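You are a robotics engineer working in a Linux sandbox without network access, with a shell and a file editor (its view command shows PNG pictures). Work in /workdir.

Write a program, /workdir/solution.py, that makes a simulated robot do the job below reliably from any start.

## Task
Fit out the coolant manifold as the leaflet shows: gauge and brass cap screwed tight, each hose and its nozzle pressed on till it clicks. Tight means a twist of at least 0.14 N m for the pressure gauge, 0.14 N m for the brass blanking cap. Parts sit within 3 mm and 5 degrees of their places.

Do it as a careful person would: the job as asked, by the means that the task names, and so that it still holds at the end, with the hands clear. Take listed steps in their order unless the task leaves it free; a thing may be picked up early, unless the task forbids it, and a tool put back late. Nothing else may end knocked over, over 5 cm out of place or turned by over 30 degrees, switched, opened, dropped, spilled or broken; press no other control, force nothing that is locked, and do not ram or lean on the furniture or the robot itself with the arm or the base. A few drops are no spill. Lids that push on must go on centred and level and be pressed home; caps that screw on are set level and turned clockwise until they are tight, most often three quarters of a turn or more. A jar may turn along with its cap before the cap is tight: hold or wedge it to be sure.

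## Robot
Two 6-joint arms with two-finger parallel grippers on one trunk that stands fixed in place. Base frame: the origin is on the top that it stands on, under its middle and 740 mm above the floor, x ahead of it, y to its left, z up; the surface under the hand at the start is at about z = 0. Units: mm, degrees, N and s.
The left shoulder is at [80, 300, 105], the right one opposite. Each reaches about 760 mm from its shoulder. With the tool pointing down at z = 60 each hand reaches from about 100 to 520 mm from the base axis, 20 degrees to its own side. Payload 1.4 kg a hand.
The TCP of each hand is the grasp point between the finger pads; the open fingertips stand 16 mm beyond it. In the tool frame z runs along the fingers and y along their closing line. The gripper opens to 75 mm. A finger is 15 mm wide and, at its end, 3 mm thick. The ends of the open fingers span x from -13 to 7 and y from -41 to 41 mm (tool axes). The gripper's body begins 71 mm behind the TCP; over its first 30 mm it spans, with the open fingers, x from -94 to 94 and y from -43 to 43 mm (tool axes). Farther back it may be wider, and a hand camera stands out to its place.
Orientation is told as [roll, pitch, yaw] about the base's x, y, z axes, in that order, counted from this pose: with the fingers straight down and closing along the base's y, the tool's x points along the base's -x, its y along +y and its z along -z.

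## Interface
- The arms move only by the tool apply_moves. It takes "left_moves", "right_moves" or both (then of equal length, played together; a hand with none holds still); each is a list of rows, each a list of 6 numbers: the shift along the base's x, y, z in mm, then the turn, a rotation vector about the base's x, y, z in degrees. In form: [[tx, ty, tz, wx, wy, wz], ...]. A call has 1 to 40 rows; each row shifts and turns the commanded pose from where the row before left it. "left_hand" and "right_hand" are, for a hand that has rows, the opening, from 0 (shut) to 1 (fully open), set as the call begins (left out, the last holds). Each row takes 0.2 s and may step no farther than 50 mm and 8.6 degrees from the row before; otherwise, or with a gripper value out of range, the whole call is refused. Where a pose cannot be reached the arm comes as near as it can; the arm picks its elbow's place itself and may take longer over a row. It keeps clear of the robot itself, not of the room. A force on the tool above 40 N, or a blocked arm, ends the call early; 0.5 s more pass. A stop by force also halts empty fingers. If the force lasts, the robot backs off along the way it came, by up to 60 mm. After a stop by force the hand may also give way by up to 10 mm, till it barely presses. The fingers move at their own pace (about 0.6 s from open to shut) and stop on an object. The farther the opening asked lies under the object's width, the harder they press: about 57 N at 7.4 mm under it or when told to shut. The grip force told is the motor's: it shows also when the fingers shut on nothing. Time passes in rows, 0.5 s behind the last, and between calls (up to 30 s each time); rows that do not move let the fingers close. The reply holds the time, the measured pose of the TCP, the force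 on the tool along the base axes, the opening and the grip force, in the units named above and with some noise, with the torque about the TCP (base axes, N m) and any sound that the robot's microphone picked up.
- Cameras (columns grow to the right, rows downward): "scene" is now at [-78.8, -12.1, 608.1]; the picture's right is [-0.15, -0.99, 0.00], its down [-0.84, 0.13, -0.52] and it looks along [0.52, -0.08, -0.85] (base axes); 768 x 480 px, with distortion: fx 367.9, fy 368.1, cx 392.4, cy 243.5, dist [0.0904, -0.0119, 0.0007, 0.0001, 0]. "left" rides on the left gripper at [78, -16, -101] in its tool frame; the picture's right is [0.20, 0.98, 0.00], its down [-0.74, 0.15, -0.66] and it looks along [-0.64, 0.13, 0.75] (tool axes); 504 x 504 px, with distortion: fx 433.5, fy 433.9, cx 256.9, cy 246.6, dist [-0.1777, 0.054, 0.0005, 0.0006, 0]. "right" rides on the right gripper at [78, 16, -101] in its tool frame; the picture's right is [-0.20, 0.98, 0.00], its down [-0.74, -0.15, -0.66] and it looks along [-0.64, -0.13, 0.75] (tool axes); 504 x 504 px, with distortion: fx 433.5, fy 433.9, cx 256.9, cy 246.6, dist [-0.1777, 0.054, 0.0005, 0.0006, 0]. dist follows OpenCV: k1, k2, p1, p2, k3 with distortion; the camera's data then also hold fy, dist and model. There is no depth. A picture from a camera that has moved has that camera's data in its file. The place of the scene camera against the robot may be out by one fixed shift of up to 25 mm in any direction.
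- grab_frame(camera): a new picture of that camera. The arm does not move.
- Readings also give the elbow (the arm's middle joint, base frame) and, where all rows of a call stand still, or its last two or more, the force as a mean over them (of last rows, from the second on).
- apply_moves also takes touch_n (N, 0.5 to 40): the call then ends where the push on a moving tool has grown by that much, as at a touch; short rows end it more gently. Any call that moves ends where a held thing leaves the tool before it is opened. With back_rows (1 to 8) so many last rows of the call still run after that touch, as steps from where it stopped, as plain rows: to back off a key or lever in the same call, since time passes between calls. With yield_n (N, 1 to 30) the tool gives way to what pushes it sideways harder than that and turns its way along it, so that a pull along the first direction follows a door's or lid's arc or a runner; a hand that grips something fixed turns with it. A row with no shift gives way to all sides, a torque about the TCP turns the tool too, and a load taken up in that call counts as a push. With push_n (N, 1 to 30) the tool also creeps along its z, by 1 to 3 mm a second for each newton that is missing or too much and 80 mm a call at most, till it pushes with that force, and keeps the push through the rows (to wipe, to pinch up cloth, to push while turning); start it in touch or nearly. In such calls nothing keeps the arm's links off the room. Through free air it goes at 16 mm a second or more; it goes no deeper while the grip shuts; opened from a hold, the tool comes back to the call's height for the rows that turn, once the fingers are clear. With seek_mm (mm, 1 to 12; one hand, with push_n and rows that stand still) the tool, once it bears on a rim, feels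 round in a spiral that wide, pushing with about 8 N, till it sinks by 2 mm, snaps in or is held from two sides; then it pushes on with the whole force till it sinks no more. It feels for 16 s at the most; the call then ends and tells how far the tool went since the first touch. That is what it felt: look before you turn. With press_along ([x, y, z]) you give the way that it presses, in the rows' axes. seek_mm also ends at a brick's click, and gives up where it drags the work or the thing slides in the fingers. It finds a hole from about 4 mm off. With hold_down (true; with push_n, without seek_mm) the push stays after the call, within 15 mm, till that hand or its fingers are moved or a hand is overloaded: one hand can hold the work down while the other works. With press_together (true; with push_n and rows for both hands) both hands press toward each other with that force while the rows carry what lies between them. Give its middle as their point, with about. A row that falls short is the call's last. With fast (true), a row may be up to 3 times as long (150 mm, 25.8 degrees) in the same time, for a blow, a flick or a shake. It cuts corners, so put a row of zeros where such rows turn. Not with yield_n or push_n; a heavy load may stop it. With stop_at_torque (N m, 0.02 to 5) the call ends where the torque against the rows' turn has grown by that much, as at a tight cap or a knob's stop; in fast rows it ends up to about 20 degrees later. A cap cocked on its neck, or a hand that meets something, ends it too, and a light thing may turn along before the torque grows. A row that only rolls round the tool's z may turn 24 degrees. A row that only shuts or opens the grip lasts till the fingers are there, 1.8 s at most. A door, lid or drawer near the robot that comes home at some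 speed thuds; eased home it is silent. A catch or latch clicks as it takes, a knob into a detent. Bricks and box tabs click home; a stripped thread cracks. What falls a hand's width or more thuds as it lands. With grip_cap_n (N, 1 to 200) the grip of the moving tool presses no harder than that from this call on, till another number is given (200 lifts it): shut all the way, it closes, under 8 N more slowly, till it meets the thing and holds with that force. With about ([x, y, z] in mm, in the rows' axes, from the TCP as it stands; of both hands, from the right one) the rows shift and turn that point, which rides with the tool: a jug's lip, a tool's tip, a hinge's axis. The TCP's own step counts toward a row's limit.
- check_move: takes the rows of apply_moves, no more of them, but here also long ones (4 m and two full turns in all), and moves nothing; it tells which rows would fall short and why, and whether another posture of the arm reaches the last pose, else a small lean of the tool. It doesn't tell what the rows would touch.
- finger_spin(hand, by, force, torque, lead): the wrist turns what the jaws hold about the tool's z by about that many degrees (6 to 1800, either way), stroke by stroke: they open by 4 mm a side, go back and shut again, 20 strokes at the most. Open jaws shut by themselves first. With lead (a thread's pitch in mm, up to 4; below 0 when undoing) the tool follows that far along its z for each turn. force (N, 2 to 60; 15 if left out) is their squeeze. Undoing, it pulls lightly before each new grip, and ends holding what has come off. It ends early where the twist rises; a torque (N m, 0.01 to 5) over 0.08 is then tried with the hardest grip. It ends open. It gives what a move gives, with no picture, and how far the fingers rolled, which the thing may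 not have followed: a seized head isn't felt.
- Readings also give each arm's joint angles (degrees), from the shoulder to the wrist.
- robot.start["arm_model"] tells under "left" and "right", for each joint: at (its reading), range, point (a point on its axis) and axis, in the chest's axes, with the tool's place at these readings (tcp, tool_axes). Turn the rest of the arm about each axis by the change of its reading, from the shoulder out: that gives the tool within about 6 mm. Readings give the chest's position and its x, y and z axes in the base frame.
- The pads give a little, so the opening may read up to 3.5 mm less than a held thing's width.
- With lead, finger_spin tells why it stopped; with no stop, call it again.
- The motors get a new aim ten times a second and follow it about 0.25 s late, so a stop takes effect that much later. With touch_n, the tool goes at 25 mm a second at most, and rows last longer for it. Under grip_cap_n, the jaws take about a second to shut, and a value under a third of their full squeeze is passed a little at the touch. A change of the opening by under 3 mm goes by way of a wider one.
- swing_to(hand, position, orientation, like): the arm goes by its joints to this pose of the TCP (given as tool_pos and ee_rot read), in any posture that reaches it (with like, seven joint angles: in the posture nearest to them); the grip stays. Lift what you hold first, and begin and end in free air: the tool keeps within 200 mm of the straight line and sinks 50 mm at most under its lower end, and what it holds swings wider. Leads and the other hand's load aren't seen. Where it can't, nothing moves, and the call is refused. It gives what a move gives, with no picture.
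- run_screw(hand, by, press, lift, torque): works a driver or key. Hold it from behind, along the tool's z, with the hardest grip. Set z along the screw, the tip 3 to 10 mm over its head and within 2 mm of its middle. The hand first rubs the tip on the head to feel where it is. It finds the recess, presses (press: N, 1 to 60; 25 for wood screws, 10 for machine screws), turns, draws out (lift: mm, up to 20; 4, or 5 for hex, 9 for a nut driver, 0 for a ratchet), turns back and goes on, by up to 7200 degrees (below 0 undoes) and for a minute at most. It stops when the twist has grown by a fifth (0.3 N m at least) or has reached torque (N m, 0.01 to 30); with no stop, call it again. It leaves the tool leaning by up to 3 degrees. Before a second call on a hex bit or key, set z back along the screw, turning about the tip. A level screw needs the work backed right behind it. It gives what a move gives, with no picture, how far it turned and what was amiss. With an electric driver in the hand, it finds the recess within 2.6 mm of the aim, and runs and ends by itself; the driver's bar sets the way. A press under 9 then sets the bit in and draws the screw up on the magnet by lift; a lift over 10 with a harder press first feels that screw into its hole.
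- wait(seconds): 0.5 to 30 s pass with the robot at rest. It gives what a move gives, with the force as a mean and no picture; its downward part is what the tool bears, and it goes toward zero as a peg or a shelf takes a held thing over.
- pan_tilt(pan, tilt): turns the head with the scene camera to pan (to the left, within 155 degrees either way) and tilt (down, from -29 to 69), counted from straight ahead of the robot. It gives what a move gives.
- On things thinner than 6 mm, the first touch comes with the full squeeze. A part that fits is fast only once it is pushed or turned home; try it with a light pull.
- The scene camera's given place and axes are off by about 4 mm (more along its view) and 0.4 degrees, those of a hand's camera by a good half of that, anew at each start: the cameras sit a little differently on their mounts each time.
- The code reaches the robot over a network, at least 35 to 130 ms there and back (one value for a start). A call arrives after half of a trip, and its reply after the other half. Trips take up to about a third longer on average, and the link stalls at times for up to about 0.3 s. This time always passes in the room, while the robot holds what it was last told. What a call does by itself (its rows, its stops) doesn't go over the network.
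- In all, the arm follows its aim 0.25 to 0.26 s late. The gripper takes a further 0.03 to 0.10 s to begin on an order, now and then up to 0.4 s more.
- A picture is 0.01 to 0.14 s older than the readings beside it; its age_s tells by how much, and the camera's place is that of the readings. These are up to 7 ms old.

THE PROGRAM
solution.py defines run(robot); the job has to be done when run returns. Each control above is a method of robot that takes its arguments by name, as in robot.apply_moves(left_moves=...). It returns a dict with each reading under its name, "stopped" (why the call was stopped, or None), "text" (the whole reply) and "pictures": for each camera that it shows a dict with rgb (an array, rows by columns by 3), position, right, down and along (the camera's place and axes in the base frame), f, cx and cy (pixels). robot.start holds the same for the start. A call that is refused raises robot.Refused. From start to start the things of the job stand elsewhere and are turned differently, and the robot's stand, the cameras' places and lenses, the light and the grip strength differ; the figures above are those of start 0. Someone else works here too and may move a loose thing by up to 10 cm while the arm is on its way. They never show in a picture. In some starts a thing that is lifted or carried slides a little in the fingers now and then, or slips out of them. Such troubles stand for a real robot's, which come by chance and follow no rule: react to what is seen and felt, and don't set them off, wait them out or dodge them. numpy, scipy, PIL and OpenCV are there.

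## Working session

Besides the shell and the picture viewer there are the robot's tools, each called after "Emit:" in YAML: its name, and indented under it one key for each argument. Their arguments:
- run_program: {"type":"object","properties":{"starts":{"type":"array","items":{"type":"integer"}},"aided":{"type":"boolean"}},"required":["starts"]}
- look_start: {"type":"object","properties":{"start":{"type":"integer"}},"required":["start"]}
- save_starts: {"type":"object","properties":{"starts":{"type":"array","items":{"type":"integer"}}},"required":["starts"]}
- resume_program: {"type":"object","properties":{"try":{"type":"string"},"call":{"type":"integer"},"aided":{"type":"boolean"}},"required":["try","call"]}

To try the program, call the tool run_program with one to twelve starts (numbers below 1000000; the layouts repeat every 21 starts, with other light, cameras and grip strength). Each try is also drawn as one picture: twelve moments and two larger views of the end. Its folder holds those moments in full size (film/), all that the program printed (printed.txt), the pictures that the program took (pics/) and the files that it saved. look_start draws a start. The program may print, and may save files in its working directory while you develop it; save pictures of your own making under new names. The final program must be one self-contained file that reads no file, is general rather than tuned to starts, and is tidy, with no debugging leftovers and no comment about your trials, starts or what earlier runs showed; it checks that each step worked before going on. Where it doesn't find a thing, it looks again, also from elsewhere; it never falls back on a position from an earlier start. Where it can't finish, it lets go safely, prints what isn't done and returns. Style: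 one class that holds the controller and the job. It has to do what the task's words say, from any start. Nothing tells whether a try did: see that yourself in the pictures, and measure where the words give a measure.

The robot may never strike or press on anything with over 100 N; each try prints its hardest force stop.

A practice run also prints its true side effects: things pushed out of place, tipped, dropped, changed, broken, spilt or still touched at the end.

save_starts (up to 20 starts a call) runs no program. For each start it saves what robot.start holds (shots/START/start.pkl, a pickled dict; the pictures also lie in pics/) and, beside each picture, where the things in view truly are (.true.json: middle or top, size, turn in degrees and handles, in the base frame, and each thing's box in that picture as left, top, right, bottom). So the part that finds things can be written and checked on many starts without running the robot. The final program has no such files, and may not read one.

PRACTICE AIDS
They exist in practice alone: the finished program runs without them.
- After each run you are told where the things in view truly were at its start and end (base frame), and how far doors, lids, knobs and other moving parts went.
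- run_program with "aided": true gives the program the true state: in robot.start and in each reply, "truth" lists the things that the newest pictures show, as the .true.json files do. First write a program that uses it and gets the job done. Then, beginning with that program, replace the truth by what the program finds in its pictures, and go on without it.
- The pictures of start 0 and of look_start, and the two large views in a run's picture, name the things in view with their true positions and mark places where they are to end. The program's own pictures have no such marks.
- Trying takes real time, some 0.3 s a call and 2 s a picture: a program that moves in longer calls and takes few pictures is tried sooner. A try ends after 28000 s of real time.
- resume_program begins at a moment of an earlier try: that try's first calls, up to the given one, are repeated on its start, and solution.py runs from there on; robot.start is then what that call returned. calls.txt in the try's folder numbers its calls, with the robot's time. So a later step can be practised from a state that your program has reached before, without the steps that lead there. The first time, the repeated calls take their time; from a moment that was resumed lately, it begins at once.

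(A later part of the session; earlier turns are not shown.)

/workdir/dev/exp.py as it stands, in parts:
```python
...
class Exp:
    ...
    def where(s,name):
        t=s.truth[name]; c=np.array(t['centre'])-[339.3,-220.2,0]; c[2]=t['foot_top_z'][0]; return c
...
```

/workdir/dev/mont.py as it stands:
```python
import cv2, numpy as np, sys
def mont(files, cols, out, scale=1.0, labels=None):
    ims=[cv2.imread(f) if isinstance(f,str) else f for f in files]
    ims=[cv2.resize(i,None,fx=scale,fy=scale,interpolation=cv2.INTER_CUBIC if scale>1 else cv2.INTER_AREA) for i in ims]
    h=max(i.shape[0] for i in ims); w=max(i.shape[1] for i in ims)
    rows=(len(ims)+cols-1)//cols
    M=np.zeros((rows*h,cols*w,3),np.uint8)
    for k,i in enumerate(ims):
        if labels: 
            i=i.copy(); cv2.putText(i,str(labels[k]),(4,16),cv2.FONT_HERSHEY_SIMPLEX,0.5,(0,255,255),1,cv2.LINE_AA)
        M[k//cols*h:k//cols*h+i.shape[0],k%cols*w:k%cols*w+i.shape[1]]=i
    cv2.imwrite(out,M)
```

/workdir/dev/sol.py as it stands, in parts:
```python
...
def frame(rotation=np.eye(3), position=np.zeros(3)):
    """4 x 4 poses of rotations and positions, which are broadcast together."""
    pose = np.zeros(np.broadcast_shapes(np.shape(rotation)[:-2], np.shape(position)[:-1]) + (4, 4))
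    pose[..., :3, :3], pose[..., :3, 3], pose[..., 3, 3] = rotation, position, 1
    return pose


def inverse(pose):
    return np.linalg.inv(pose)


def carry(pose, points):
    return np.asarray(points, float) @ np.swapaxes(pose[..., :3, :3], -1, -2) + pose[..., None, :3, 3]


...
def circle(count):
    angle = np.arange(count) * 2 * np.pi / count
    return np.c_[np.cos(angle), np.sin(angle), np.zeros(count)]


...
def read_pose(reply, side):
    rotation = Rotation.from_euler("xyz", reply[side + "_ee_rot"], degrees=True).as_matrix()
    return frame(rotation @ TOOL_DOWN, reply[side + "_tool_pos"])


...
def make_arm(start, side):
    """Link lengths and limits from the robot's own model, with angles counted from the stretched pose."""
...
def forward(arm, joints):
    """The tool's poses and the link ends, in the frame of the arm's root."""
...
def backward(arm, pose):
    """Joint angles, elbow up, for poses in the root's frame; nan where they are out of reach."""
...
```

```bash
cd /workdir; cat dev/src/c_things.py dev/src/d_vision.py
```

```text
# ---------------------------------------------------------------- the things

def hose_profile(joints):
    ribs = [(radius, 14 * i + z) for i in range(joints) for radius, z in ((8.1, 0), (8.45, 8.5), (5, 13.6))]
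    head = (8.1, 0), (8.4, 6), (8.1, 14), (4.4, 14.8), (5.5, 16.7), (5.8, 18.6), (5.5, 20.5), (4.3, 22.4)
    return ribs + [(radius, 14 * joints + z) for radius, z in head]


def make_part(name, colour, profile, seat):
    """A turned part: its outline as (radius, height) from the foot up, and its foot's place when fitted."""
    profile = np.array(profile, float)
    return Bag(name=name, colour=colour, profile=profile, radius=profile[:, 0].max(), height=profile[-1, 1],
               seat=np.array([0, *seat], float))


GAUGE = make_part("pressure gauge", "white", [(9.5, 0), (9.5, 13.9), (20, 14), (20, 34)], (100, 34))
CAP = make_part("brass blanking cap", "warm", [(12.85, 0), (12.85, 14.9), (11.8, 16)], (-100, 34))
LONG_HOSE = make_part("long hose", "blue", hose_profile(6), (0, 37))
MEDIUM_HOSE = make_part("medium hose", "blue", hose_profile(4), (42, 37))
SHORT_HOSE = make_part("short hose", "blue", hose_profile(2), (-42, 37))
NEEDLE = make_part("needle nozzle", "orange", [(8.1, 0), (8.5, 13), (2.95, 19), (1.95, 40)], (0, 135))
SHOWER = make_part("shower nozzle", "orange", [(8.1, 0), (8.5, 11), (6, 16), (13, 23), (13, 31), (12.3, 32)], (42, 107))
WIDE = make_part("wide nozzle", "orange", [(8.1, 0), (8.5, 13), (6.95, 18), (6.4, 28)], (-42, 79))
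PARTS = [GAUGE, CAP, LONG_HOSE, MEDIUM_HOSE, SHORT_HOSE, NEEDLE, SHOWER, WIDE]
DIAL_RADIUS = 17.85
MANIFOLD = np.array([19.83, 121.7, 30.])
SPIGOTS = np.array([[0, y, 45.] for y in (-42, 0, 42)])
NIPPLES = np.array([[0, y, 41.45] for y in (-100, 100)])


# ---------------------------------------------------------------- pictures

def make_view(picture, pose):
    """The picture, balanced on the green of the bench, with a soft map for each colour of the job."""
    rgb = picture["rgb"].astype(np.float32)
    some = rgb[::4, ::4].reshape(-1, 3) + 4
    red, blue = np.log(some[:, 0] / some[:, 1]), np.log(some[:, 2] / some[:, 1])
    bench = (abs(red + .275) < .225) & (abs(blue + .185) < .215) & (red + blue < -.2) & (some[:, 1] > 45)
    if bench.sum() > 300:
        cast = np.exp([-.21 - np.median(red[bench]), 0, -.16 - np.median(blue[bench])])
        rgb *= (cast * 110 / np.median(some[bench, 1])).astype(np.float32)
    soft = cv2.GaussianBlur(rgb, (0, 0), .6) + 5
    red, blue, light = np.log(soft[..., 0] / soft[..., 1]), np.log(soft[..., 2] / soft[..., 1]), np.log(soft.mean(2))
    maps = dict(bench=ramp(red, -.03, -.12) * ramp(red, -.6, -.45) * ramp(blue, .02, -.06) * ramp(blue, -.5, -.35),
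                blue=ramp(blue, .12, .32) * ramp(red, -.15, -.35),
                orange=ramp(red, .28, .44) * ramp(blue, -.2, -.4), warm=ramp(red - blue, .2, .5),
                brass=ramp(blue, -.4, -.65) * ramp(red, .52, .38) * ramp(red, -.15, -.05),
                white=ramp(light, 4.5, 4.9) * ramp(abs(blue), .45, .25) * ramp(abs(red), .2, .12),
                dark=5.5 - light, light=light - 3)
    return Bag(rgb=rgb, maps=maps, pose=pose, dist=np.array(picture["dist"], float), hidden=np.zeros_like(light),
               lens=np.array([[picture["f"], 0, picture["cx"]], [0, picture["fy"], picture["cy"]], [0, 0, 1]]))


def to_pixels(view, points):
    """Pixels of points given in the camera's frame."""
    x, y = np.moveaxis(points[..., :2] / np.maximum(points[..., 2:], 1), -1, 0)
    k1, k2, p1, p2, k3 = view.dist
    r2 = np.minimum(x * x + y * y, 3)
    gain = 1 + r2 * (k1 + r2 * (k2 + r2 * k3))
    bent = np.stack([x * gain + 2 * p1 * x * y + p2 * (r2 + 2 * x * x),
                     y * gain + p1 * (r2 + 2 * y * y) + 2 * p2 * x * y], -1)
    return np.clip(bent * view.lens.diagonal()[:2] + view.lens[:2, 2], -5000, 5000)


def project(view, points):
    return to_pixels(view, (points - view.pose[:3, 3]) @ view.pose[:3, :3])


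def at_height(view, pixels, height):
    """Where the rays through these pixels meet a level plane."""
    flat = cv2.undistortPoints(np.array(pixels, float).reshape(-1, 1, 2), view.lens, view.dist)[:, 0]
    rays = np.c_[flat, np.ones(len(flat))] @ view.pose[:3, :3].T
    return view.pose[:3, 3] + rays * (height - view.pose[2, 3]) / np.minimum(rays[:, 2:], -1e-3)


def sample(image, pixels, outside=0):
    grid = pixels.astype(np.float32).reshape(-1, pixels.shape[-2], 2)
    if not grid.size:
        return np.zeros(pixels.shape[:-1] + image.shape[2:], np.float32)
    values = cv2.remap(image, grid, None, cv2.INTER_LINEAR, borderMode=cv2.BORDER_CONSTANT, borderValue=outside)
    return values.reshape(pixels.shape[:-1] + image.shape[2:])


# ---------------------------------------------------------------- edge models
# An edge group is (map inside, map outside or None, least contrast, rows of point + tangent + outward).

def line_edge(a, b, outward, count):
    a, b = np.array(a, float), np.array(b, float)
    points = a + (b - a) * (np.arange(count)[:, None] + .5) / count
    return np.c_[points, np.tile(unit(b - a), (count, 1)), np.tile(outward, (count, 1))]


def ring_edge(centre, radius, count):
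    outward = circle(count)
    return np.c_[centre + radius * outward, np.cross(Z, outward), outward]


def prism_outline(corners, bottom, top, eye, counts):
    edges = []
    for a, b, count in zip(corners, np.roll(corners, -1, 0), counts):
        outward = unit(np.cross(b - a, Z))
        near = (eye - a) @ outward > 0
        height = Z * (bottom if near else top)
        edges.append(line_edge(a + height, b + height, outward + (-Z if near else Z), count))
    return np.vstack(edges)


def manifold_edges(eye):
    wide, long, high = MANIFOLD
    body = np.array([[-wide, -long, 0], [wide, -long, 0], [wide, long, 0], [-wide, long, 0]])
    nuts = [prism_outline(10.16 * circle(6) + spigot * Y, high, 36.85, eye, [3] * 6) for spigot in SPIGOTS]
    bores = [ring_edge(spigot, 2.78, 12) for spigot in SPIGOTS] + [ring_edge(nipple, 3.32, 12) for nipple in NIPPLES]
    groups = [("brass", "bench", .5, prism_outline(body, 1.25, high, eye, [8, 50, 8, 50])),
              ("orange", None, .5, np.vstack(nuts)), ("dark", None, .25, np.vstack(bores))]
    if eye[0] < -60:
        label = np.array([[-wide, y, z] for y, z in ((-42.1, 8.8), (42.1, 8.8), (42.1, 21), (-42.1, 21))])
        sides = zip(label, np.roll(label, -1, 0), (-Z, Y, Z, -Y), (20, 3, 20, 3))
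        groups.append(("white", "brass", .3, np.vstack([line_edge(*side) for side in sides])))
    return groups


def behind_part(part, eye, points):
    """Which points the eye cannot see for the part; all in the part's frame."""
    rays = unit(points - eye)
    nearest = ((Z * part.height / 2 - eye) * rays).sum(1)
    reach = np.hypot(part.height / 2, part.radius)
    distance = nearest[:, None] + np.linspace(-reach, reach, 60)
    probes = eye + rays[:, None] * distance[..., None]
    inside = length(probes[..., :2]) < np.interp(probes[..., 2], part.profile[:, 1], part.profile[:, 0], 0, 0)
    return inside, distance < length(points - eye)[:, None]


def part_outline(part, eye):
    """The outline of a turned part as seen from the eye, in the part's frame."""
    profile = np.vstack([[0, 0], part.profile, [0, part.height]])
    along = np.diff(profile, axis=0)
    normals = unit(along[:, ::-1] * [1, -1])
    radial, bearing, rows = circle(40), np.arctan2(eye[1], eye[0]), []
    facing = normals[:, :1] * (radial @ eye - profile[:-1, :1]) + normals[:, 1:] * (eye[2] - profile[:-1, 1:]) > 0
    for i, (radius, height) in enumerate(part.profile):
        outward = radial[facing[i] != facing[i + 1]]
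        points = radius * outward + height * Z
        tangent = np.cross(Z, outward)
        normal = unit(np.cross(tangent, points - eye))
        mean = normals[i] + normals[i + 1]
        normal *= np.sign((normal * (mean[0] * outward + mean[1] * Z)).sum(1))[:, None]
        rows.append(np.c_[points, tangent, normal])
    for (radius, height), step, normal in zip(profile, along, normals):
        cosine = (radius - normal[1] * (eye[2] - height) / max(normal[0], 1e-6)) / max(length(eye[:2]), 1e-6)
        for angle in bearing + np.arccos(cosine) * np.array([1, -1]) if abs(cosine) < 1 else ():
            outward = np.array([np.cos(angle), np.sin(angle), 0])
            foot = radius * outward + height * Z
            rows.append(line_edge(foot, foot + step[0] * outward + step[1] * Z, normal[0] * outward + normal[1] * Z,
                                  int(length(step) / 2 + 1)))
    rows = np.vstack(rows)
    return rows[~behind_part(part, eye, rows[:, :3] + .3 * rows[:, 6:])[0].any(1)]


def part_edges(part, eye):
    if part is GAUGE:
        return [("light", None, .4, ring_edge(Z * part.height, DIAL_RADIUS, 60))]
    return [(part.colour, None, .45, part_outline(part, eye))]


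def find_edges(view, pixels, normals, inside, outside, reach):
    """Along each normal: the offset of the strongest step out of the inside colour, and its contrast."""
    offsets = np.arange(-reach - 3, reach + 3.01, .5)
    lines = pixels[:, None] + normals[:, None] * offsets[:, None]

    def before_and_after(name):
        means = ndimage.uniform_filter1d(sample(view.maps[name], lines), 5, axis=1)
        return means[:, 2:-10], means[:, 10:-2]

    contrast = np.subtract(*before_and_after(inside))
    if outside:
        contrast = np.minimum(contrast, before_and_after(outside)[1])
    best = np.argmax(contrast * (1 - .3 * (offsets[6:-6] / reach) ** 2), 1)
    offset, steps = offsets[6 + best], np.arange(-2.5, 2.51, .5)
    for _ in range(2):
        colours = sample(view.rgb, pixels[:, None] + normals[:, None] * (offset[:, None] + steps)[..., None])
        colours -= colours[:, -2:].mean(1, keepdims=True)
        step = colours[:, :2].mean(1, keepdims=True)
        share = np.clip((colours * step).sum(2) / ((step * step).sum(2) + 1e-3), 0, 1)
        slope = np.diff(share, axis=1).clip(max=0) ** 2 + 1e-9
        offset = offset + np.clip(slope @ (steps[1:] - .25) / slope.sum(1), -1, 1)
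    return offset, contrast[np.arange(len(best)), best]


def match_edges(view, groups, in_camera, reach):
    """Model points with the pixel and normal of the edge found for each, and how many were in sight."""
    matches, in_sight = [np.zeros((0, 7))], 0
    for inside, outside, least, rows in groups:
        pixels, ahead, out = (to_pixels(view, carry(in_camera, rows[:, :3] + .1 * way))
                              for way in (0, rows[:, 3:6], rows[:, 6:]))
        normals = unit(ahead - pixels)[:, ::-1] * [1, -1]
        normals *= np.where(((out - pixels) * normals).sum(1) < 0, -1, 1)[:, None]
        clear = sample(view.hidden, pixels[:, None] + 4 * circle(4)[:, :2], 1).max(1, initial=0) < .5
        if clear.any():
            offset, contrast = find_edges(view, pixels[clear], normals[clear], inside, outside, reach)
            found = pixels[clear] + normals[clear] * offset[:, None]
            matches.append(np.c_[rows[clear, :3], found, normals[clear]][contrast > least])
            in_sight += clear.sum()
    return np.vstack(matches), in_sight


def fit_edges(view, edges, in_camera, pose, weight, reaches, start=None):
    """Moves a pose, held to its first value by weight, till the model's edges lie on the picture's.

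    in_camera(pose) places the model in the camera's frame; edges(eye) gives its edge groups.
    """
    prior, pose = pose, pose if start is None else start
    nudges = .01 * np.eye(7, 6, -1)
    for reach in reaches:
        placed = in_camera(pose)
        matches, in_sight = match_edges(view, edges(inverse(placed)[:3, 3]), placed, reach)
        for _ in range(3):
            pixels = to_pixels(view, carry(in_camera(nudged(pose, nudges)), matches[:, :3]))
            miss = ((pixels - matches[:, 3:5]) * matches[:, 5:]).sum(-1)
            slopes = (miss[1:] - miss[0]) / .01
            weighted = slopes / (1 + (miss[0] * 4 / reach) ** 2) / max(reach / 2, 1) ** 2
            pull = weighted @ miss[0] + weight @ step_between(prior, pose)
            pose = nudged(pose, -np.linalg.solve(weighted @ slopes.T + weight, pull))
    good = int((abs(miss[0]) < 1).sum())
    return Bag(pose=pose, weight=weighted @ slopes.T, good=good, share=good / max(in_sight, 1), matches=matches)


def loosened(weight, spread):
    """The weight of a measurement that has this much more scatter."""
    return weight @ np.linalg.inv(np.eye(6) + np.diag(np.square(spread)) @ weight)


def aim_at_manifold(view, span):
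    """The camera's pose, turned by up to span pixels so that the manifold's colours fall into place."""
    along = np.arange(-115, 116, 10.)
    clues = [([[x, y, z] for y in along for x, z in ((-14, 30), (14, 30), (-19, 5))], "brass", 1),
             ([[x, spigot[1] + y, 37] for spigot in SPIGOTS for x in (-5, 0, 5) for y in (-5, 0, 5)], "orange", 2),
             ([[x, y, z] for y in along for x, z in ((27, 30), (-27, 0))], "brass", -1),
             ([[x, y, 30] for x in (-10, 0, 10) for y in (-130, 130)], "brass", -2)]
    steps = np.linspace(-span, span, 41)
    shifts = np.stack(np.meshgrid(steps, steps), -1).reshape(-1, 1, 2)
    tried = []
    for roll in np.linspace(-1, 1, 5) * span / 16:
        pose = view.pose @ frame(turn(roll * Z))
        scores = sum(gain * sample(view.maps[name], to_pixels(view, carry(inverse(pose), points)) + shifts).sum(1)
                     for points, name, gain in clues)
        right, down = np.degrees(shifts[scores.argmax(), 0] / view.lens[0, 0])
        tried.append((scores.max(), pose @ frame(turn([down, -right, 0]))))
    return max(tried, key=lambda entry: entry[0])[1]


def find_manifold(view):
    """The manifold's pose in a scene picture: three orange spigots in a row on a brass bar; or None."""
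    labels, count = ndimage.label(view.maps["orange"] > .5)
    if count < 3:
        return None
    spots = at_height(view, np.array(ndimage.center_of_mass(labels > 0, labels, range(1, count + 1)))[:, ::-1], 38)
    best, best_share = None, .45
    for i, j in np.argwhere(abs(length(spots[:, None] - spots) - 84) < 10):
        middle, along = (spots[i] + spots[j]) / 2 * [1, 1, 0], unit(spots[i] - spots[j])
        pose = frame(np.c_[np.cross(along, Z), along, Z], middle)
        if length(spots - middle - 38 * Z).min() < 8 and carry(inverse(pose), [view.pose[:3, 3]])[0, 0] < 0:
            top = carry(pose, [[x, y, 30] for x in (-14, 14) for y in range(-115, 116, 10)])
            share = sample(view.maps["brass"], project(view, top)).mean()
            if share > best_share:
                best, best_share = pose, share
    return best
```

```bash
cd /workdir; cat dev/exp.py dev/show.py dev/build.sh; cat solution.py
```

```text
import pickle,sys,time,os
from sol import *
np.set_printoptions(precision=1,suppress=True,linewidth=200)
def ori(yaw,tilt,spin=0): return turn(yaw*Z)@turn(-tilt*Y)@turn(spin*Z)@TOOL_DOWN
def P(p,yaw=0,tilt=0,spin=0): return frame(ori(yaw,tilt,spin),np.array(p,float))
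class Exp:
    def __init__(s,robot,state=None):
        s.r=robot; s.last=robot.start; s.n=0; s.f=open('log.txt','w'); s.views={}; s.truth={}
        if state:
            s.arms,s.M,s.side,s.mem=pickle.load(open(state,'rb')); s.arm=s.arms[s.side]; return
        p=robot.start['pictures']['scene']; s.M=find_manifold(make_view(p,read_camera(p))); s.mem={}
        s.arms={a:make_arm(robot.start,a) for a in('left','right')}
        for a in s.arms.values(): a.stand=inverse(s.M)@a.root
        s.side='right' if s.M[1,3]<0 else 'left'; s.arm=s.arms[s.side]; s.note(robot.start)
    def state(s,name): pickle.dump((s.arms,s.M,s.side,s.mem),open(name,'wb')); s.log('STATE',name,'call',s.n)
    def log(s,*a): print(*a,file=s.f,flush=True)
    def note(s,r):
        for t in r.get('truth',[]): s.truth[t['name']]=t
    def call(s,name,quiet=False,**k):
        r=getattr(s.r,name)(**k); s.n+=1; s.note(r)
        if 'right_tool_pos' in r:
            s.last=r; a=s.arm.side; T=s.tool()
            extra=[l for l in r['text'].split('\n') if not l.startswith(('left_','right_','chest','time_s','head')) and 'joints allow' not in l]
            if not quiet: s.log(s.n,name,r['time_s'],'p',T[:3,3],'r',turn_of(T[:3,:3]@TOOL_DOWN),'F',r[a+'_contact_force'],'M',r[a+'_moment'],'o',r[a+'_opening'],r[a+'_gripper_force'],r['stopped'] or '',extra or '')
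        return r
    def q(s): return backward(s.arm,inverse(s.arm.root)@read_pose(s.last,s.arm.side))
    def tool(s): return true_tool(s.arm,s.q(),s.arm.calibration)
    def rows(s,rows,hand=None,**k):
        rows=np.array(rows,float).tolist()
        if hand is not None: k[s.arm.side+'_hand']=hand/75
        for i in range(0,len(rows),40):
            k[s.arm.side+'_moves']=rows[i:i+40]; r=s.call('apply_moves',**k)
            if r['stopped']: break
        return r
    def go(s,T,step=40,still=0,joint=False,**k):
        a=s.arm; q=joints_for(a,T); assert joint_room(a,q)>0,q
        A=read_pose(s.last,a.side); d=step_between(A,a.root@forward(a,q)[0])
        n=int(max(length(d[:3])/step,length(d[3:])/7))+1
        if joint:
            n=int(n*1.5)+2; Ts=a.root@forward(a,np.linspace(s.q(),q,n+1))[0]; rows=list(step_between(Ts[:-1],Ts[1:]))
        else: rows=[d/n]*n
        r=s.rows(rows+[np.zeros(6)]*still,**k); 
        if not k.get('quiet'): s.log('     miss',step_between(T,s.tool()))
        return r
    def settle(s,T,tol=.5,n=6):
        for i in range(n):
            if length(step_between(T,s.tool())[:3])<tol: break
            s.go(T,quiet=True)
        s.log('   settled',i,step_between(T,s.tool()))
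    def look(s,name=None,cal=True,arm=None):
        arm=arm or s.arm; p=s.call('grab_frame',camera=arm.side)['pictures'][arm.side]
        q=backward(arm,inverse(arm.root)@read_camera(p)@inverse(arm.mount))
        pose,J=camera_slopes(arm,q,arm.calibration); v=make_view(p,pose)
        if cal:
            C=J@arm.doubt@J.T+np.diag(PICTURE_SPREAD**2); span=min(100,8*np.sqrt(C[:3,:3].trace()/4+C[3:,3:].trace()*4))
            f=fit_edges(v,manifold_edges,inverse,pose,np.linalg.inv(C),(12,8,5,3,2,2) if span>15 else (5,3,2,2),aim_at_manifold(v,span) if span>15 else None)
            s.log(s.n,'  look',round(span),f.good,round(f.share,2),step_between(pose,f.pose))
            if f.good>60:
                arm.sights.append((q,f.pose,loosened(f.weight*2,PICTURE_SPREAD))); calibrate(arm,3); v.pose=f.pose
        v.tool=v.pose@inverse(true_mount(arm,arm.calibration))
        s.views[name or s.n]=dict(p=p,pose=v.pose,tool=v.tool,other={a.side:true_tool(a,backward(a,inverse(a.root)@read_pose(s.last,a.side)),a.calibration) for a in s.arms.values()},opening=s.last[s.side+'_opening'],truth=dict(s.truth),n=s.n)
        return v
    def calib(s):
        for T in (P([-70,0,150],8,8),P([-20,50,110],40,-3),P([-20,-50,110],-30,0,-30),P([-110,0,110],10,28),P([-20,0,90],10,-8)):
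            s.go(T,joint=True,quiet=True); s.look()
        s.log(s.arm.calibration)
    def where(s,name):
        t=s.truth[name]; c=np.array(t['centre'])-[339.3,-220.2,0]; c[2]=t['foot_top_z'][0]; return c
    def fit(s,v,part,pose,spread=(3,3,1,1,1,1),reaches=(12,8,5,3,2,2)):
        f=fit_edges(v,lambda e:part_edges(part,e),lambda T:inverse(v.pose)@T,pose,np.diag(np.array(spread,float)**-2),reaches)
        s.log('     fit',part.name,f.good,round(f.share,2),f.pose[:3,3],np.degrees(f.pose[:2,2])); return f.pose
    def save(s): pickle.dump(s.views,open('views.pkl','wb'))
def twist(e,T,deg,n,sink=0,**k):
    a=e.arm; Ts=np.array([frame(turn(-t*deg*Z)@T[:3,:3],T[:3,3]-t*sink*Z) for t in np.linspace(0,1,n+1)])
    R=a.root@forward(a,joints_for(a,Ts))[0]
    return e.rows(list(step_between(R[:-1],R[1:]))+[np.zeros(6)]*k.pop('still',0),**k),Ts[-1]
import sys; sys.path.insert(0,'/workdir/dev')
from exp import *
from mont import mont
def show(run,keys,cols=4,scale=1,crop=None,out='/workdir/tmp/a.png'):
    V=pickle.load(open(f'/workdir/runs/{run}/views.pkl','rb')); ims=[]
    keys=keys or list(V)
    for k in keys:
        d=V[k]; v=make_view(d['p'],d['pose']); im=(np.clip(v.rgb/220,0,1)**.8*255).astype(np.uint8)[::-1,::-1,::-1]
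        if crop: im=im[crop[1]:crop[3],crop[0]:crop[2]]
        ims.append(im.copy())
    mont(ims,cols,out,scale,keys)
if __name__=='__main__':
    a=sys.argv; show(a[1],a[2].split(',') if a[2]!='-' else None,int(a[3]),float(a[4]),eval(a[5]) if len(a)>5 else None)
cd /workdir; cat dev/src/[a-z]_*.py > dev/sol.py
import sys; sys.path.insert(0,'/workdir/dev')
from exp import *
def run(robot):
    e=Exp(robot); a=e.arm; out=[]; rng=np.random.default_rng(1)
    e.log(a.limits,a.links,a.hand)
    q0=e.q(); hub=np.array([0,0,80,40,0,0.])
    def rows(qs):
        T=a.root@forward(a,np.array(qs))[0]; return step_between(T[:-1],T[1:]).tolist()
    e.rows(rows(np.linspace(q0,hub,14))+[[0]*6]*2,hand=35); q0=e.q()
    while len(out)<260:
        r,h=rng.uniform(60,230),np.radians(rng.uniform(-60,110))
        T=P([r*np.cos(h),r*np.sin(h),rng.uniform(15,110)-64],rng.uniform(-180,180),rng.uniform(-25,50))
        q=backward(a,T)
        if joint_room(a,q)<3: continue
        qs=np.linspace(q0,q,31); t=time.time()
        try: r=robot.check_move(right_moves=rows(qs))
        except robot.Refused as x: e.log('refused',x); continue
        out.append((qs,r))
        if len(out)<9: e.log(q,{k:v for k,v in r.items() if k!='truth'},time.time()-t)
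    pickle.dump((e.arms,out),open('cm.pkl','wb'))
```

View /workdir/start0/pics/000_scene.png

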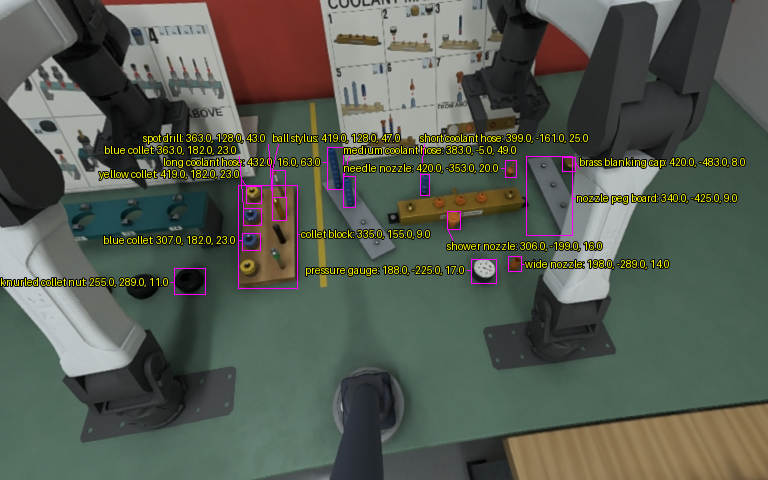

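```bash
cd /workdir; ls runs tmp pics | head -80; ls shots/0 shots/0/pics; python3 -c "
import json
d=json.load(open('shots/0/pics/000_scene.true.json'))
print(type(d))
for t in (d if isinstance(d,list) else d['things']): print(t)
"; cat dev/mont.py dev/ov.py
```

```text
pics:

runs:
002_start20
003_start0
004_start0
004_start14
004_start17
004_start18
005_start0
006_start0
007_start0
008_start0
009_start0
010_start0
011_start0
012_start0
013_start0
014_start0
015_start0
016_start0
017_start0

tmp:
a.png
b.png
cams.pkl
m0.png
m1.png
m2.png
m3.png
poses0.pkl
poses14.pkl
poses17.pkl
poses18.pkl
shots/0:
pics
start.pkl

shots/0/pics:
000_left.json
000_left.png
000_left.true.json
000_right.json
000_right.png
000_right.true.json
000_scene.json
000_scene.png
000_scene.true.json
<class 'dict'>
{'name': 'pressure gauge', 'centre': [188.0, -225.0, 17.0], 'size': [40.0, 40.0, 34.0], 'yaw': 12.0, 'tilt': 0, 'foot_top_z': [0.0, 34.0], 'box': [471, 259, 496, 283]}
{'name': 'brass blanking cap', 'centre': [420.0, -483.0, 8.0], 'size': [26.0, 26.0, 16.0], 'yaw': -177.0, 'tilt': 0, 'foot_top_z': [0.0, 16.0], 'box': [562, 157, 575, 171]}
{'name': 'long coolant hose', 'centre': [432.0, 16.0, 63.0], 'size': [17.0, 17.0, 107.0], 'yaw': -67.0, 'tilt': 0, 'foot_top_z': [10.0, 117.0], 'box': [327, 147, 343, 189]}
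{'name': 'medium coolant hose', 'centre': [383.0, -5.0, 49.0], 'size': [17.0, 17.0, 79.0], 'yaw': -67.0, 'tilt': 0, 'foot_top_z': [10.0, 89.0], 'box': [343, 176, 355, 207]}
{'name': 'short coolant hose', 'centre': [399.0, -161.0, 25.0], 'size': [17.0, 17.0, 51.0], 'yaw': 22.0, 'tilt': 0, 'foot_top_z': [0.0, 51.0], 'box': [420, 174, 429, 195]}
{'name': 'needle nozzle', 'centre': [420.0, -353.0, 20.0], 'size': [17.0, 17.0, 40.0], 'yaw': 165.0, 'tilt': 0, 'foot_top_z': [0.0, 40.0], 'box': [505, 160, 516, 177]}
{'name': 'shower nozzle', 'centre': [306.0, -199.0, 16.0], 'size': [26.0, 26.0, 32.0], 'yaw': 20.0, 'tilt': 0, 'foot_top_z': [0.0, 32.0], 'box': [447, 211, 460, 229]}
{'name': 'wide nozzle', 'centre': [198.0, -289.0, 14.0], 'size': [17.0, 17.0, 28.0], 'yaw': 86.0, 'tilt': 0, 'foot_top_z': [0.0, 28.0], 'box': [508, 256, 521, 271]}
{'name': 'yellow collet', 'centre': [419.0, 182.0, 23.0], 'size': [26.0, 26.0, 34.0], 'yaw': -90.0, 'tilt': 0, 'foot_top_z': [6.0, 40.0], 'box': [246, 186, 261, 203]}
{'name': 'blue collet', 'centre': [363.0, 182.0, 23.0], 'size': [26.0, 26.0, 34.0], 'yaw': -90.0, 'tilt': 0, 'foot_top_z': [6.0, 40.0], 'box': [243, 208, 261, 225]}
{'name': 'blue collet', 'centre': [307.0, 182.0, 23.0], 'size': [26.0, 26.0, 34.0], 'yaw': -90.0, 'tilt': 0, 'foot_top_z': [6.0, 40.0], 'box': [242, 233, 260, 250]}
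{'name': 'knurled collet nut', 'centre': [255.0, 289.0, 11.0], 'size': [42.0, 42.0, 21.0], 'yaw': -90.0, 'tilt': 0, 'foot_top_z': [0.0, 21.0], 'box': [174, 268, 205, 294]}
{'name': 'nozzle peg board', 'centre': [340.0, -425.0, 9.0], 'size': [52.0, 216.0, 17.0], 'yaw': -90.0, 'tilt': 0, 'foot_top_z': [0.0, 17.0], 'box': [526, 156, 572, 235]}
{'name': 'ball stylus', 'centre': [419.0, 128.0, 47.0], 'size': [8.0, 8.0, 81.0], 'yaw': -90.0, 'tilt': 0, 'foot_top_z': [6.0, 87.0], 'box': [272, 170, 285, 197]}
{'name': 'spot drill', 'centre': [363.0, 128.0, 43.0], 'size': [12.0, 12.0, 74.0], 'yaw': -90.0, 'tilt': 0, 'foot_top_z': [6.0, 80.0], 'box': [272, 197, 286, 220]}
{'name': 'collet block', 'centre': [335.0, 155.0, 9.0], 'size': [96.0, 212.0, 18.0], 'yaw': -90.0, 'tilt': 0, 'foot_top_z': [0.0, 18.0], 'box': [238, 185, 297, 288]}
import cv2, numpy as np, sys
def mont(files, cols, out, scale=1.0, labels=None):
    ims=[cv2.imread(f) if isinstance(f,str) else f for f in files]
    ims=[cv2.resize(i,None,fx=scale,fy=scale,interpolation=cv2.INTER_CUBIC if scale>1 else cv2.INTER_AREA) for i in ims]
    h=max(i.shape[0] for i in ims); w=max(i.shape[1] for i in ims)
    rows=(len(ims)+cols-1)//cols
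    M=np.zeros((rows*h,cols*w,3),np.uint8)
    for k,i in enumerate(ims):
        if labels: 
            i=i.copy(); cv2.putText(i,str(labels[k]),(4,16),cv2.FONT_HERSHEY_SIMPLEX,0.5,(0,255,255),1,cv2.LINE_AA)
        M[k//cols*h:k//cols*h+i.shape[0],k%cols*w:k%cols*w+i.shape[1]]=i
    cv2.imwrite(out,M)
import sys; sys.path.insert(0,'/workdir/dev')
from exp import *
from mont import mont
def tile(v,part,pose,S=5,half=None,draw=True):
    c=project(v,carry(pose,[Z*part.height/2]))[0]; d=length(v.pose[:3,3]-pose[:3,3])
    hw,hh=half or (int(433/d*(part.radius+10)),int(433/d*(part.height/2+part.radius+4)))
    A=np.array([[-S,0,S*(c[0]+hw)],[0,-S,S*(c[1]+hh)]])
    im=cv2.warpAffine((np.clip(v.rgb/220,0,1)**.7*255).astype(np.uint8)[...,::-1].copy(),A,(int(2*hw*S),int(2*hh*S)),flags=cv2.INTER_CUBIC)
    if draw:
        for g in part_edges(part,carry(inverse(pose),[v.pose[:3,3]])[0]):
            for p in project(v,carry(pose,g[3][:,:3]))@A[:,:2].T+A[:,2]: cv2.circle(im,(int(p[0]*8),int(p[1]*8)),10,(0,0,255),-1,cv2.LINE_AA,3)
    return im
if __name__=='__main__':
    V=pickle.load(open('/workdir/runs/007_start0/views.pkl','rb')); ims=[]
    for k in 'abc':
        v=make_view(V[k]['p'],V[k]['pose'])
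        f=fit_edges(v,lambda e:part_edges(SHORT_HOSE,e),lambda T:inverse(v.pose)@T,frame(position=[43,59,0]),np.diag(np.array([3,3,.1,.1,.1,1])**-2),(12,8,5,3,2,2))
        print(f.pose[:3,3],f.good,f.share,V[k]['tool'][:3,3]); ims.append(tile(v,SHORT_HOSE,f.pose))
        print(v.maps['blue'].max(), v.rgb[tuple(project(v,[[43,59,20]])[0].astype(int)[::-1])])
    mont(ims,3,'/workdir/tmp/a.png')
```

```bash
cd /workdir; cat > dev/src/e_body.py <<'EOF'


# ---------------------------------------------------------------- solid shapes, as balls (x, y, z, radius)

FINGER = [(14, -6, 3), (8, -12, 4), (0, -19, 5), (-9, -28, 6), (-19, -37, 8), (-30, -46, 12), (-42, -62, 18), (-54, -86, 22)]
PINCH = np.array([-1.5, 0, 9])
TRUNK = np.array([[0, 0, z, 35] for z in range(0, 600, 30)] + [[-60, 0, 620, 90]], float)


def ball_chain(start, end, radius, count):
    centres = start[..., None, :] + (end - start)[..., None, :] * np.linspace(0, 1, count)[:, None]
    return np.concatenate([centres, np.full(centres.shape[:-1] + (1,), radius)], -1)


def moved(pose, balls):
    centres = carry(pose, balls[..., :3])
    return np.concatenate([centres, np.broadcast_to(balls[..., 3:], centres.shape[:-1] + (1,))], -1)


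def hand_balls(arm, opening):
    """The fingers at this opening, the gripper's body and the camera, in the tool's frame."""
    fingers = [(x, side * (opening + thick) / 2, z, thick / 2) for z, rear, thick in FINGER for side in (-1, 1)
               for x in np.linspace(rear + 1, 6.5 - thick / 2, 2 + int(-rear / max(thick, 8)))]
    plate = [(x, y, -75, 13) for x in np.linspace(-85, -5, 6) for y in (-26, -9, 9, 26)]
    motor = [(-44, 0, z, 31) for z in (-105, -135, -165)]
    lens = arm.mount[:3, 3] - 12 * arm.mount[:3, 2]
    bracket = ball_chain(np.array([-10., 0, -118]), lens * [1, 1, 0] - 122 * Z, 13, 5)
    return np.vstack([fingers, plate, motor, bracket, np.r_[lens, 22]])


def part_balls(part):
    heights = np.linspace(6, part.height - 6, int(part.height / 10) + 1)
    rings = [(*(max(part.radius - 8.5, 0) * way + z * Z), 8) for z in heights for way in circle(6 if part.radius > 9 else 1)]
    return np.array(rings)


def link_balls(arm, joints):
    """Foot, upper arm, forearm and wrist, in the frame of the arm's root."""
    shoulder, elbow, wrist, swivel = np.moveaxis(forward(arm, joints)[1], -2, 0)
    return np.concatenate([ball_chain(0 * shoulder - 50 * Z, 0 * shoulder + 30 * Z, 48, 3),
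                           ball_chain(shoulder, elbow, 42, 7), ball_chain(elbow, wrist, 42, 6),
                           ball_chain(wrist, swivel, 36, 2)], -2)


def ball_gap(some, others):
    apart = ((some[..., :3] ** 2).sum(-1)[..., None] + (others[..., :3] ** 2).sum(-1)[..., None, :]
             - 2 * some[..., :3] @ np.swapaxes(others[..., :3], -1, -2))
    return (np.sqrt(abs(apart)) - some[..., 3:] - others[..., None, :, 3]).min((-1, -2))
EOF
sh dev/build.sh; cat > dev/t11.py <<'EOF'
from exp import *
import re
arms,out=pickle.load(open('/workdir/runs/017_start0/cm.pkl','rb')); a=arms['right']
Q=[];Lb=[]; kinds={}
for qs,r in out:
    t=r['text']; m=re.search(r'row (\d+): ([^;)]*)',t)
    if not m: Q+=list(qs[10:]); Lb+=[0]*21; continue
    k=int(m.group(1)); kinds[m.group(2)]=kinds.get(m.group(2),0)+1
    if 'body' in m.group(2):
        Q+=list(qs[max(k-6,0):k-1])+[qs[k]]; Lb+=[0]*len(qs[max(k-6,0):k-1])+[1]
print(kinds); Q=np.array(Q);Lb=np.array(Lb)
H=moved(forward(a,Q)[0],hand_balls(a,35)); L=link_balls(a,Q)
g=np.stack([ball_gap(H,L[:,s]) for s in (slice(0,3),slice(3,10),slice(10,14))]+[ball_gap(H,moved(inverse(a.root),TRUNK))],1)
print(np.percentile(g[Lb==0],[0,.3,1,3,10],axis=0))
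print(np.sort(g[Lb==1].min(1)))
print(g[Lb==1][np.argsort(-g[Lb==1].min(1))[:12]])
import pickle
for s in range(0,20):
    st=pickle.load(open(f'/workdir/shots/{s}/start.pkl','rb'))
    print(s,[backward(b,inverse(b.root)@read_pose(st,b.side)) for b in (make_arm(st,'left'),make_arm(st,'right'))],st['head pan, tilt'])
EOF
cd dev; python3 t11.py
```

```text
{"the arm would meet the robot's body": 94}
[[ -0.8 -14.3  44.3 -13.8]
 [  9.3 -10.4  46.1   2.9]
 [ 16.7  -4.3  48.7  16.3]
 [ 24.7   0.8  51.1  48.9]
 [ 35.5  12.1  55.2  96.6]]
[-23.1 -18.6 -17.7 -16.6 -15.3 -15.3 -15.1 -13.5 -12.3 -11.3 -11.2 -10.9 -10.5 -10.4  -9.9  -9.8  -9.4  -9.4  -9.2  -8.8  -8.6  -8.5  -8.4  -8.3  -8.3  -8.1  -7.9  -7.7  -7.4  -7.3  -7.2  -6.8  -6.7
  -6.7  -6.   -5.9  -5.8  -5.7  -5.5  -4.9  -3.2  -3.2  -3.2  -3.   -2.3  -1.2  -0.1  -0.    0.2   0.3   0.4   0.4   1.2   1.4   2.4   2.6   2.8   2.8   2.8   3.    3.    3.1   3.4   3.8   4.    4.2
   4.5   5.1   6.1   6.1   6.3   6.4   6.4   6.5   6.8   7.2   7.7   8.5   9.1   9.2   9.7  10.3  12.   13.   13.3  16.2  18.8  21.9  31.3  32.4  34.3  39.3  44.6  53.3]
[[ 63.1  53.3  59.6 113.7]
 [ 57.6  44.6  67.4 101.6]
 [ 51.7  39.3  67.  126.6]
 [ 54.4  34.3  66.8  56. ]
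 [ 44.4  32.4  56.7 138. ]
 [ 44.5  31.3  62.6  95.8]
 [ 34.7  21.9  63.  137.9]
 [ 29.1  18.8  63.9 126.2]
 [ 24.7  16.2  67.2 123.8]
 [ 27.7  13.3  67.  320.3]
 [118.5 106.1  77.9  13. ]
 [ 26.1  12.   67.7 121.1]]
0 [array([ -0.4,  26. , -16.3,  81.8,  -0.4,  -0.4]), array([  0.3,  26.4, -18.1,  83.1,   0.2,   0.5])] [-8.5, 58.4]
1 [array([ -0.4,  25.9, -13.2,  78.7,  -0.2,  -0.5]), array([  0.4,  26.7, -16.2,  81.3,   0.4,  -0.6])] [-39.5, 55.5]
2 [array([ -0.4,  25.9, -14.7,  80.1,  -0.3,  -0.4]), array([  0.4,  26.6, -17.5,  83.2,   0.3,   0.4])] [-31.6, 53.5]
3 [array([ -0.4,  25.9, -13.4,  78.7,  -0.3,  -0.4]), array([  0.4,  26.6, -16.4,  81.8,   0.3,   0.4])] [-26.6, 58.4]
4 [array([ -0.4,  25.9, -14.8,  80.1,  -0.2,  -0.4]), array([  0.4,  26.6, -17.4,  83.1,   0.2,   1. ])] [-33.7, 48.0]
5 [array([ -0.4,  25.9, -16.5,  81.9,  -0.2,  -0.5]), array([  0.3,  26.3, -18. ,  83. ,   0.2,   0.3])] [-14.6, 61.5]
6 [array([ -0.4,  25.8, -13.6,  79.3,  -0.3,  -0.4]), array([  0.3,  26.7, -16.7,  82.2,   0.2,   0.4])] [-18.7, 50.8]
7 [array([ -0.4,  25.8, -13.5,  79. ,  -0.2,  -0.4]), array([-62.1,  21.3,  -9. ,  76.9,  -0.6, -61.9])] [-42.0, 54.5]
8 [array([ -0.4,  25.8, -12.2,  77.7,  -0.4,  -0.4]), array([  0.3,  26.5, -16.5,  82.3,   0.2,   0.4])] [-17.4, 54.5]
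9 [array([ -0.4,  25.8, -11.8,  78.5,  -0.3,  -0.3]), array([  0.4,  25.9, -16.2,  81.4,   0.2,   0.5])] [-28.4, 63.0]
10 [array([ -0.4,  25.8, -13.5,  79.5,  -0.1,  -0.5]), array([  0.4,  26.6, -16.6,  82.1,   0.2,   0.4])] [-27.3, 46.5]
11 [array([ -0.4,  25.8, -15.3,  80.8,  -0.2,  -0.5]), array([11.2,  4.6,  9.9, 76.9,  0.3, 11.2])] [26.4, 59.6]
12 [array([ -0.4,  25.7, -13.3,  79.4,  -0.2,  -0.5]), array([  0.3,  26.7, -16.6,  82.3,   0.2,   0.5])] [-25.5, 60.8]
13 [array([-12. ,  25.6, -13. ,  78.6,  -0.3, -12. ]), array([  0.4,  26.6, -16.6,  82. ,   0.1,   0.5])] [-17.0, 61.8]
14 [array([ -0.4,  25.8, -13.4,  79.2,  -0.3,  -0.4]), array([  0.3,  26.6, -16.5,  81.7,   0.2,   0.7])] [-4.8, 46.8]
15 [array([ -0.4,  25.8, -12.6,  78.1,  -0.3,  -0.4]), array([  0.4,  26.7, -16.1,  81.4,   0.3,   0.5])] [-30.8, 61.6]
16 [array([ -0.4,  25.7, -13.3,  79.1,  -0.3,  -0.4]), array([  0.4,  26.7, -16.5,  81.8,   0.2,   0.5])] [-21.4, 66.1]
17 [array([ -0.4,  25.9, -15.5,  81.9,  -0.2,  -0.4]), array([11.3,  4.6,  9.9, 76.5,  0.2, 12.2])] [19.8, 58.0]
18 [array([ -0.4,  25.8, -13.3,  79.1,  -0.3,  -0.4]), array([  0.4,  26.7, -16.5,  81.9,   0.2,   0.4])] [-9.3, 50.5]
19 [array([ -0.4,  25.7, -11.8,  77.6,  -0.2,  -0.5]), array([  0.4,  26.5, -16.2,  81.5,   0.2,   0.4])] [-24.9, 51.6]
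```

```bash
cd /workdir; ls runs/004_start17 runs/004_start17/film | head -40
```

```text
runs/004_start17:
calls.txt
film
film.png
log.pkl
pics
printed.txt
solution.py

runs/004_start17/film:
00_0s.png
01_7s.png
02_13s.png
03_26s.png
04_31s.png
05_38s.png
06_44s.png
07_49s.png
08_56s.png
09_67s.png
10_71s.png
11_71s.png
```

View /workdir/runs/004_start17/film/02_13s.png

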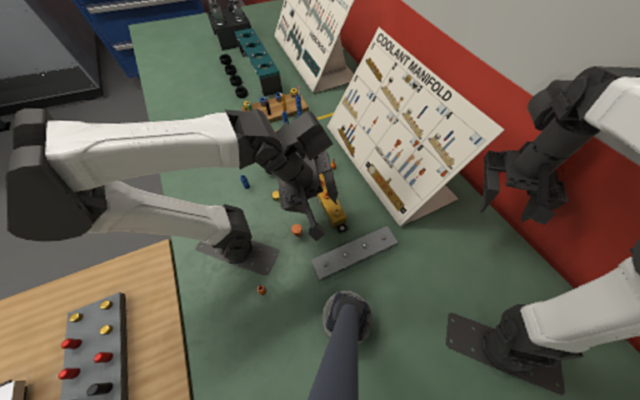

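```bash
cd /workdir/dev; cat >> t11.py <<'EOF'
i=np.where(Lb==1)[0]; i=i[np.argsort(-g[i].min(1))[:12]]
for k in i:
    d=np.linalg.norm(H[k][:,None,:3]-L[k][None,:10,:3],axis=-1)-H[k][:,None,3]-L[k][None,:10,3]; u,w=np.unravel_index(d.argmin(),d.shape)
    print(Q[k],g[k],hand_balls(a,35)[u],H[k][u],L[k][w])
EOF
python3 t11.py | tail -12
```

```text
[51.4 -3.9 43.2 69.6 12.6 32. ] [ 63.1  53.3  59.6 113.7] [ -4.5 -28.5 -54.   11. ] [ 60.6 110.3  37.1  11. ] [12.5 15.6 40.9 42. ]
[ 71.4 -17.2  50.4  61.5   3.7  39.8] [ 57.6  44.6  67.4 101.6] [ -4.5 -28.5 -54.   11. ] [ 26.8 113.5  27.9  11. ] [ 6.4 19.  40.9 42. ]
[ 57.2 -15.9  51.4  61.9   5.5  37.8] [ 51.7  39.3  67.  126.6] [ -4.5 -28.5 -54.   11. ] [48.9 99.1 23.7 11. ] [10.8 16.8 40.9 42. ]
[ 94.7 -11.7  50.6  62.1 -10.7 -41.2] [54.4 34.3 66.8 56. ] [  85.3   18.3 -109.4   22. ] [75.1 71.6 98.7 22. ] [-0.9 11.  84.  42. ]
[ 45.5 -15.6  45.2  72.5   7.5  31.1] [ 44.4  32.4  56.7 138. ] [ -2.5 -26.5 -42.    9. ] [60.8 83.3 43.5  9. ] [14.  14.3 40.9 42. ]
[ 89.4 -23.5  52.5  66.6 -25.4  73.1] [44.5 31.3 62.6 95.8] [ -4.5 -28.5 -54.   11. ] [ 22.5 100.9  33.3  11. ] [ 0.2 20.  40.9 42. ]
[ 37.9 -17.7  52.4  66.1   7.7  34.7] [ 34.7  21.9  63.  137.9] [ -4.5 -28.5 -54.   11. ] [64.4 68.  29.4 11. ] [15.8 12.3 40.9 42. ]
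[ 73.2 -21.2  57.2  65.2 -15.9 -50.3] [ 29.1  18.8  63.9 126.2] [ -5.  26. -75.  13.] [60.3 68.7 45.2 13. ] [ 5.8 19.2 40.9 42. ]
[ 90.9 -34.2  65.7  61.6 -43.6  90.6] [ 24.7  16.2  67.2 123.8] [ -5. -26. -75.  13.] [33.2 77.9 16.7 13. ] [-0.3 20.  40.9 42. ]
[-64.4 -32.8  58.7  62.   -6.2  59.4] [ 27.7  13.3  67.  320.3] [ -5. -26. -75.  13.] [ 47.3 -74.3  41.4  13. ] [  8.7 -18.   40.9  42. ]
[100.1  -4.9  48.5  49.  -15.8 -71.1] [118.5 106.1  77.9  13. ] [ -5.  26. -75.  13.] [ 21.4 178.2  26.1  13. ] [-3.5 19.7 40.9 42. ]
[ 46.1 -31.5  59.2  61.2  -1.5  52.2] [ 26.1  12.   67.7 121.1] [ -5. -26. -75.  13.] [50.4 70.6 38.7 13. ] [13.9 14.4 40.9 42. ]
```

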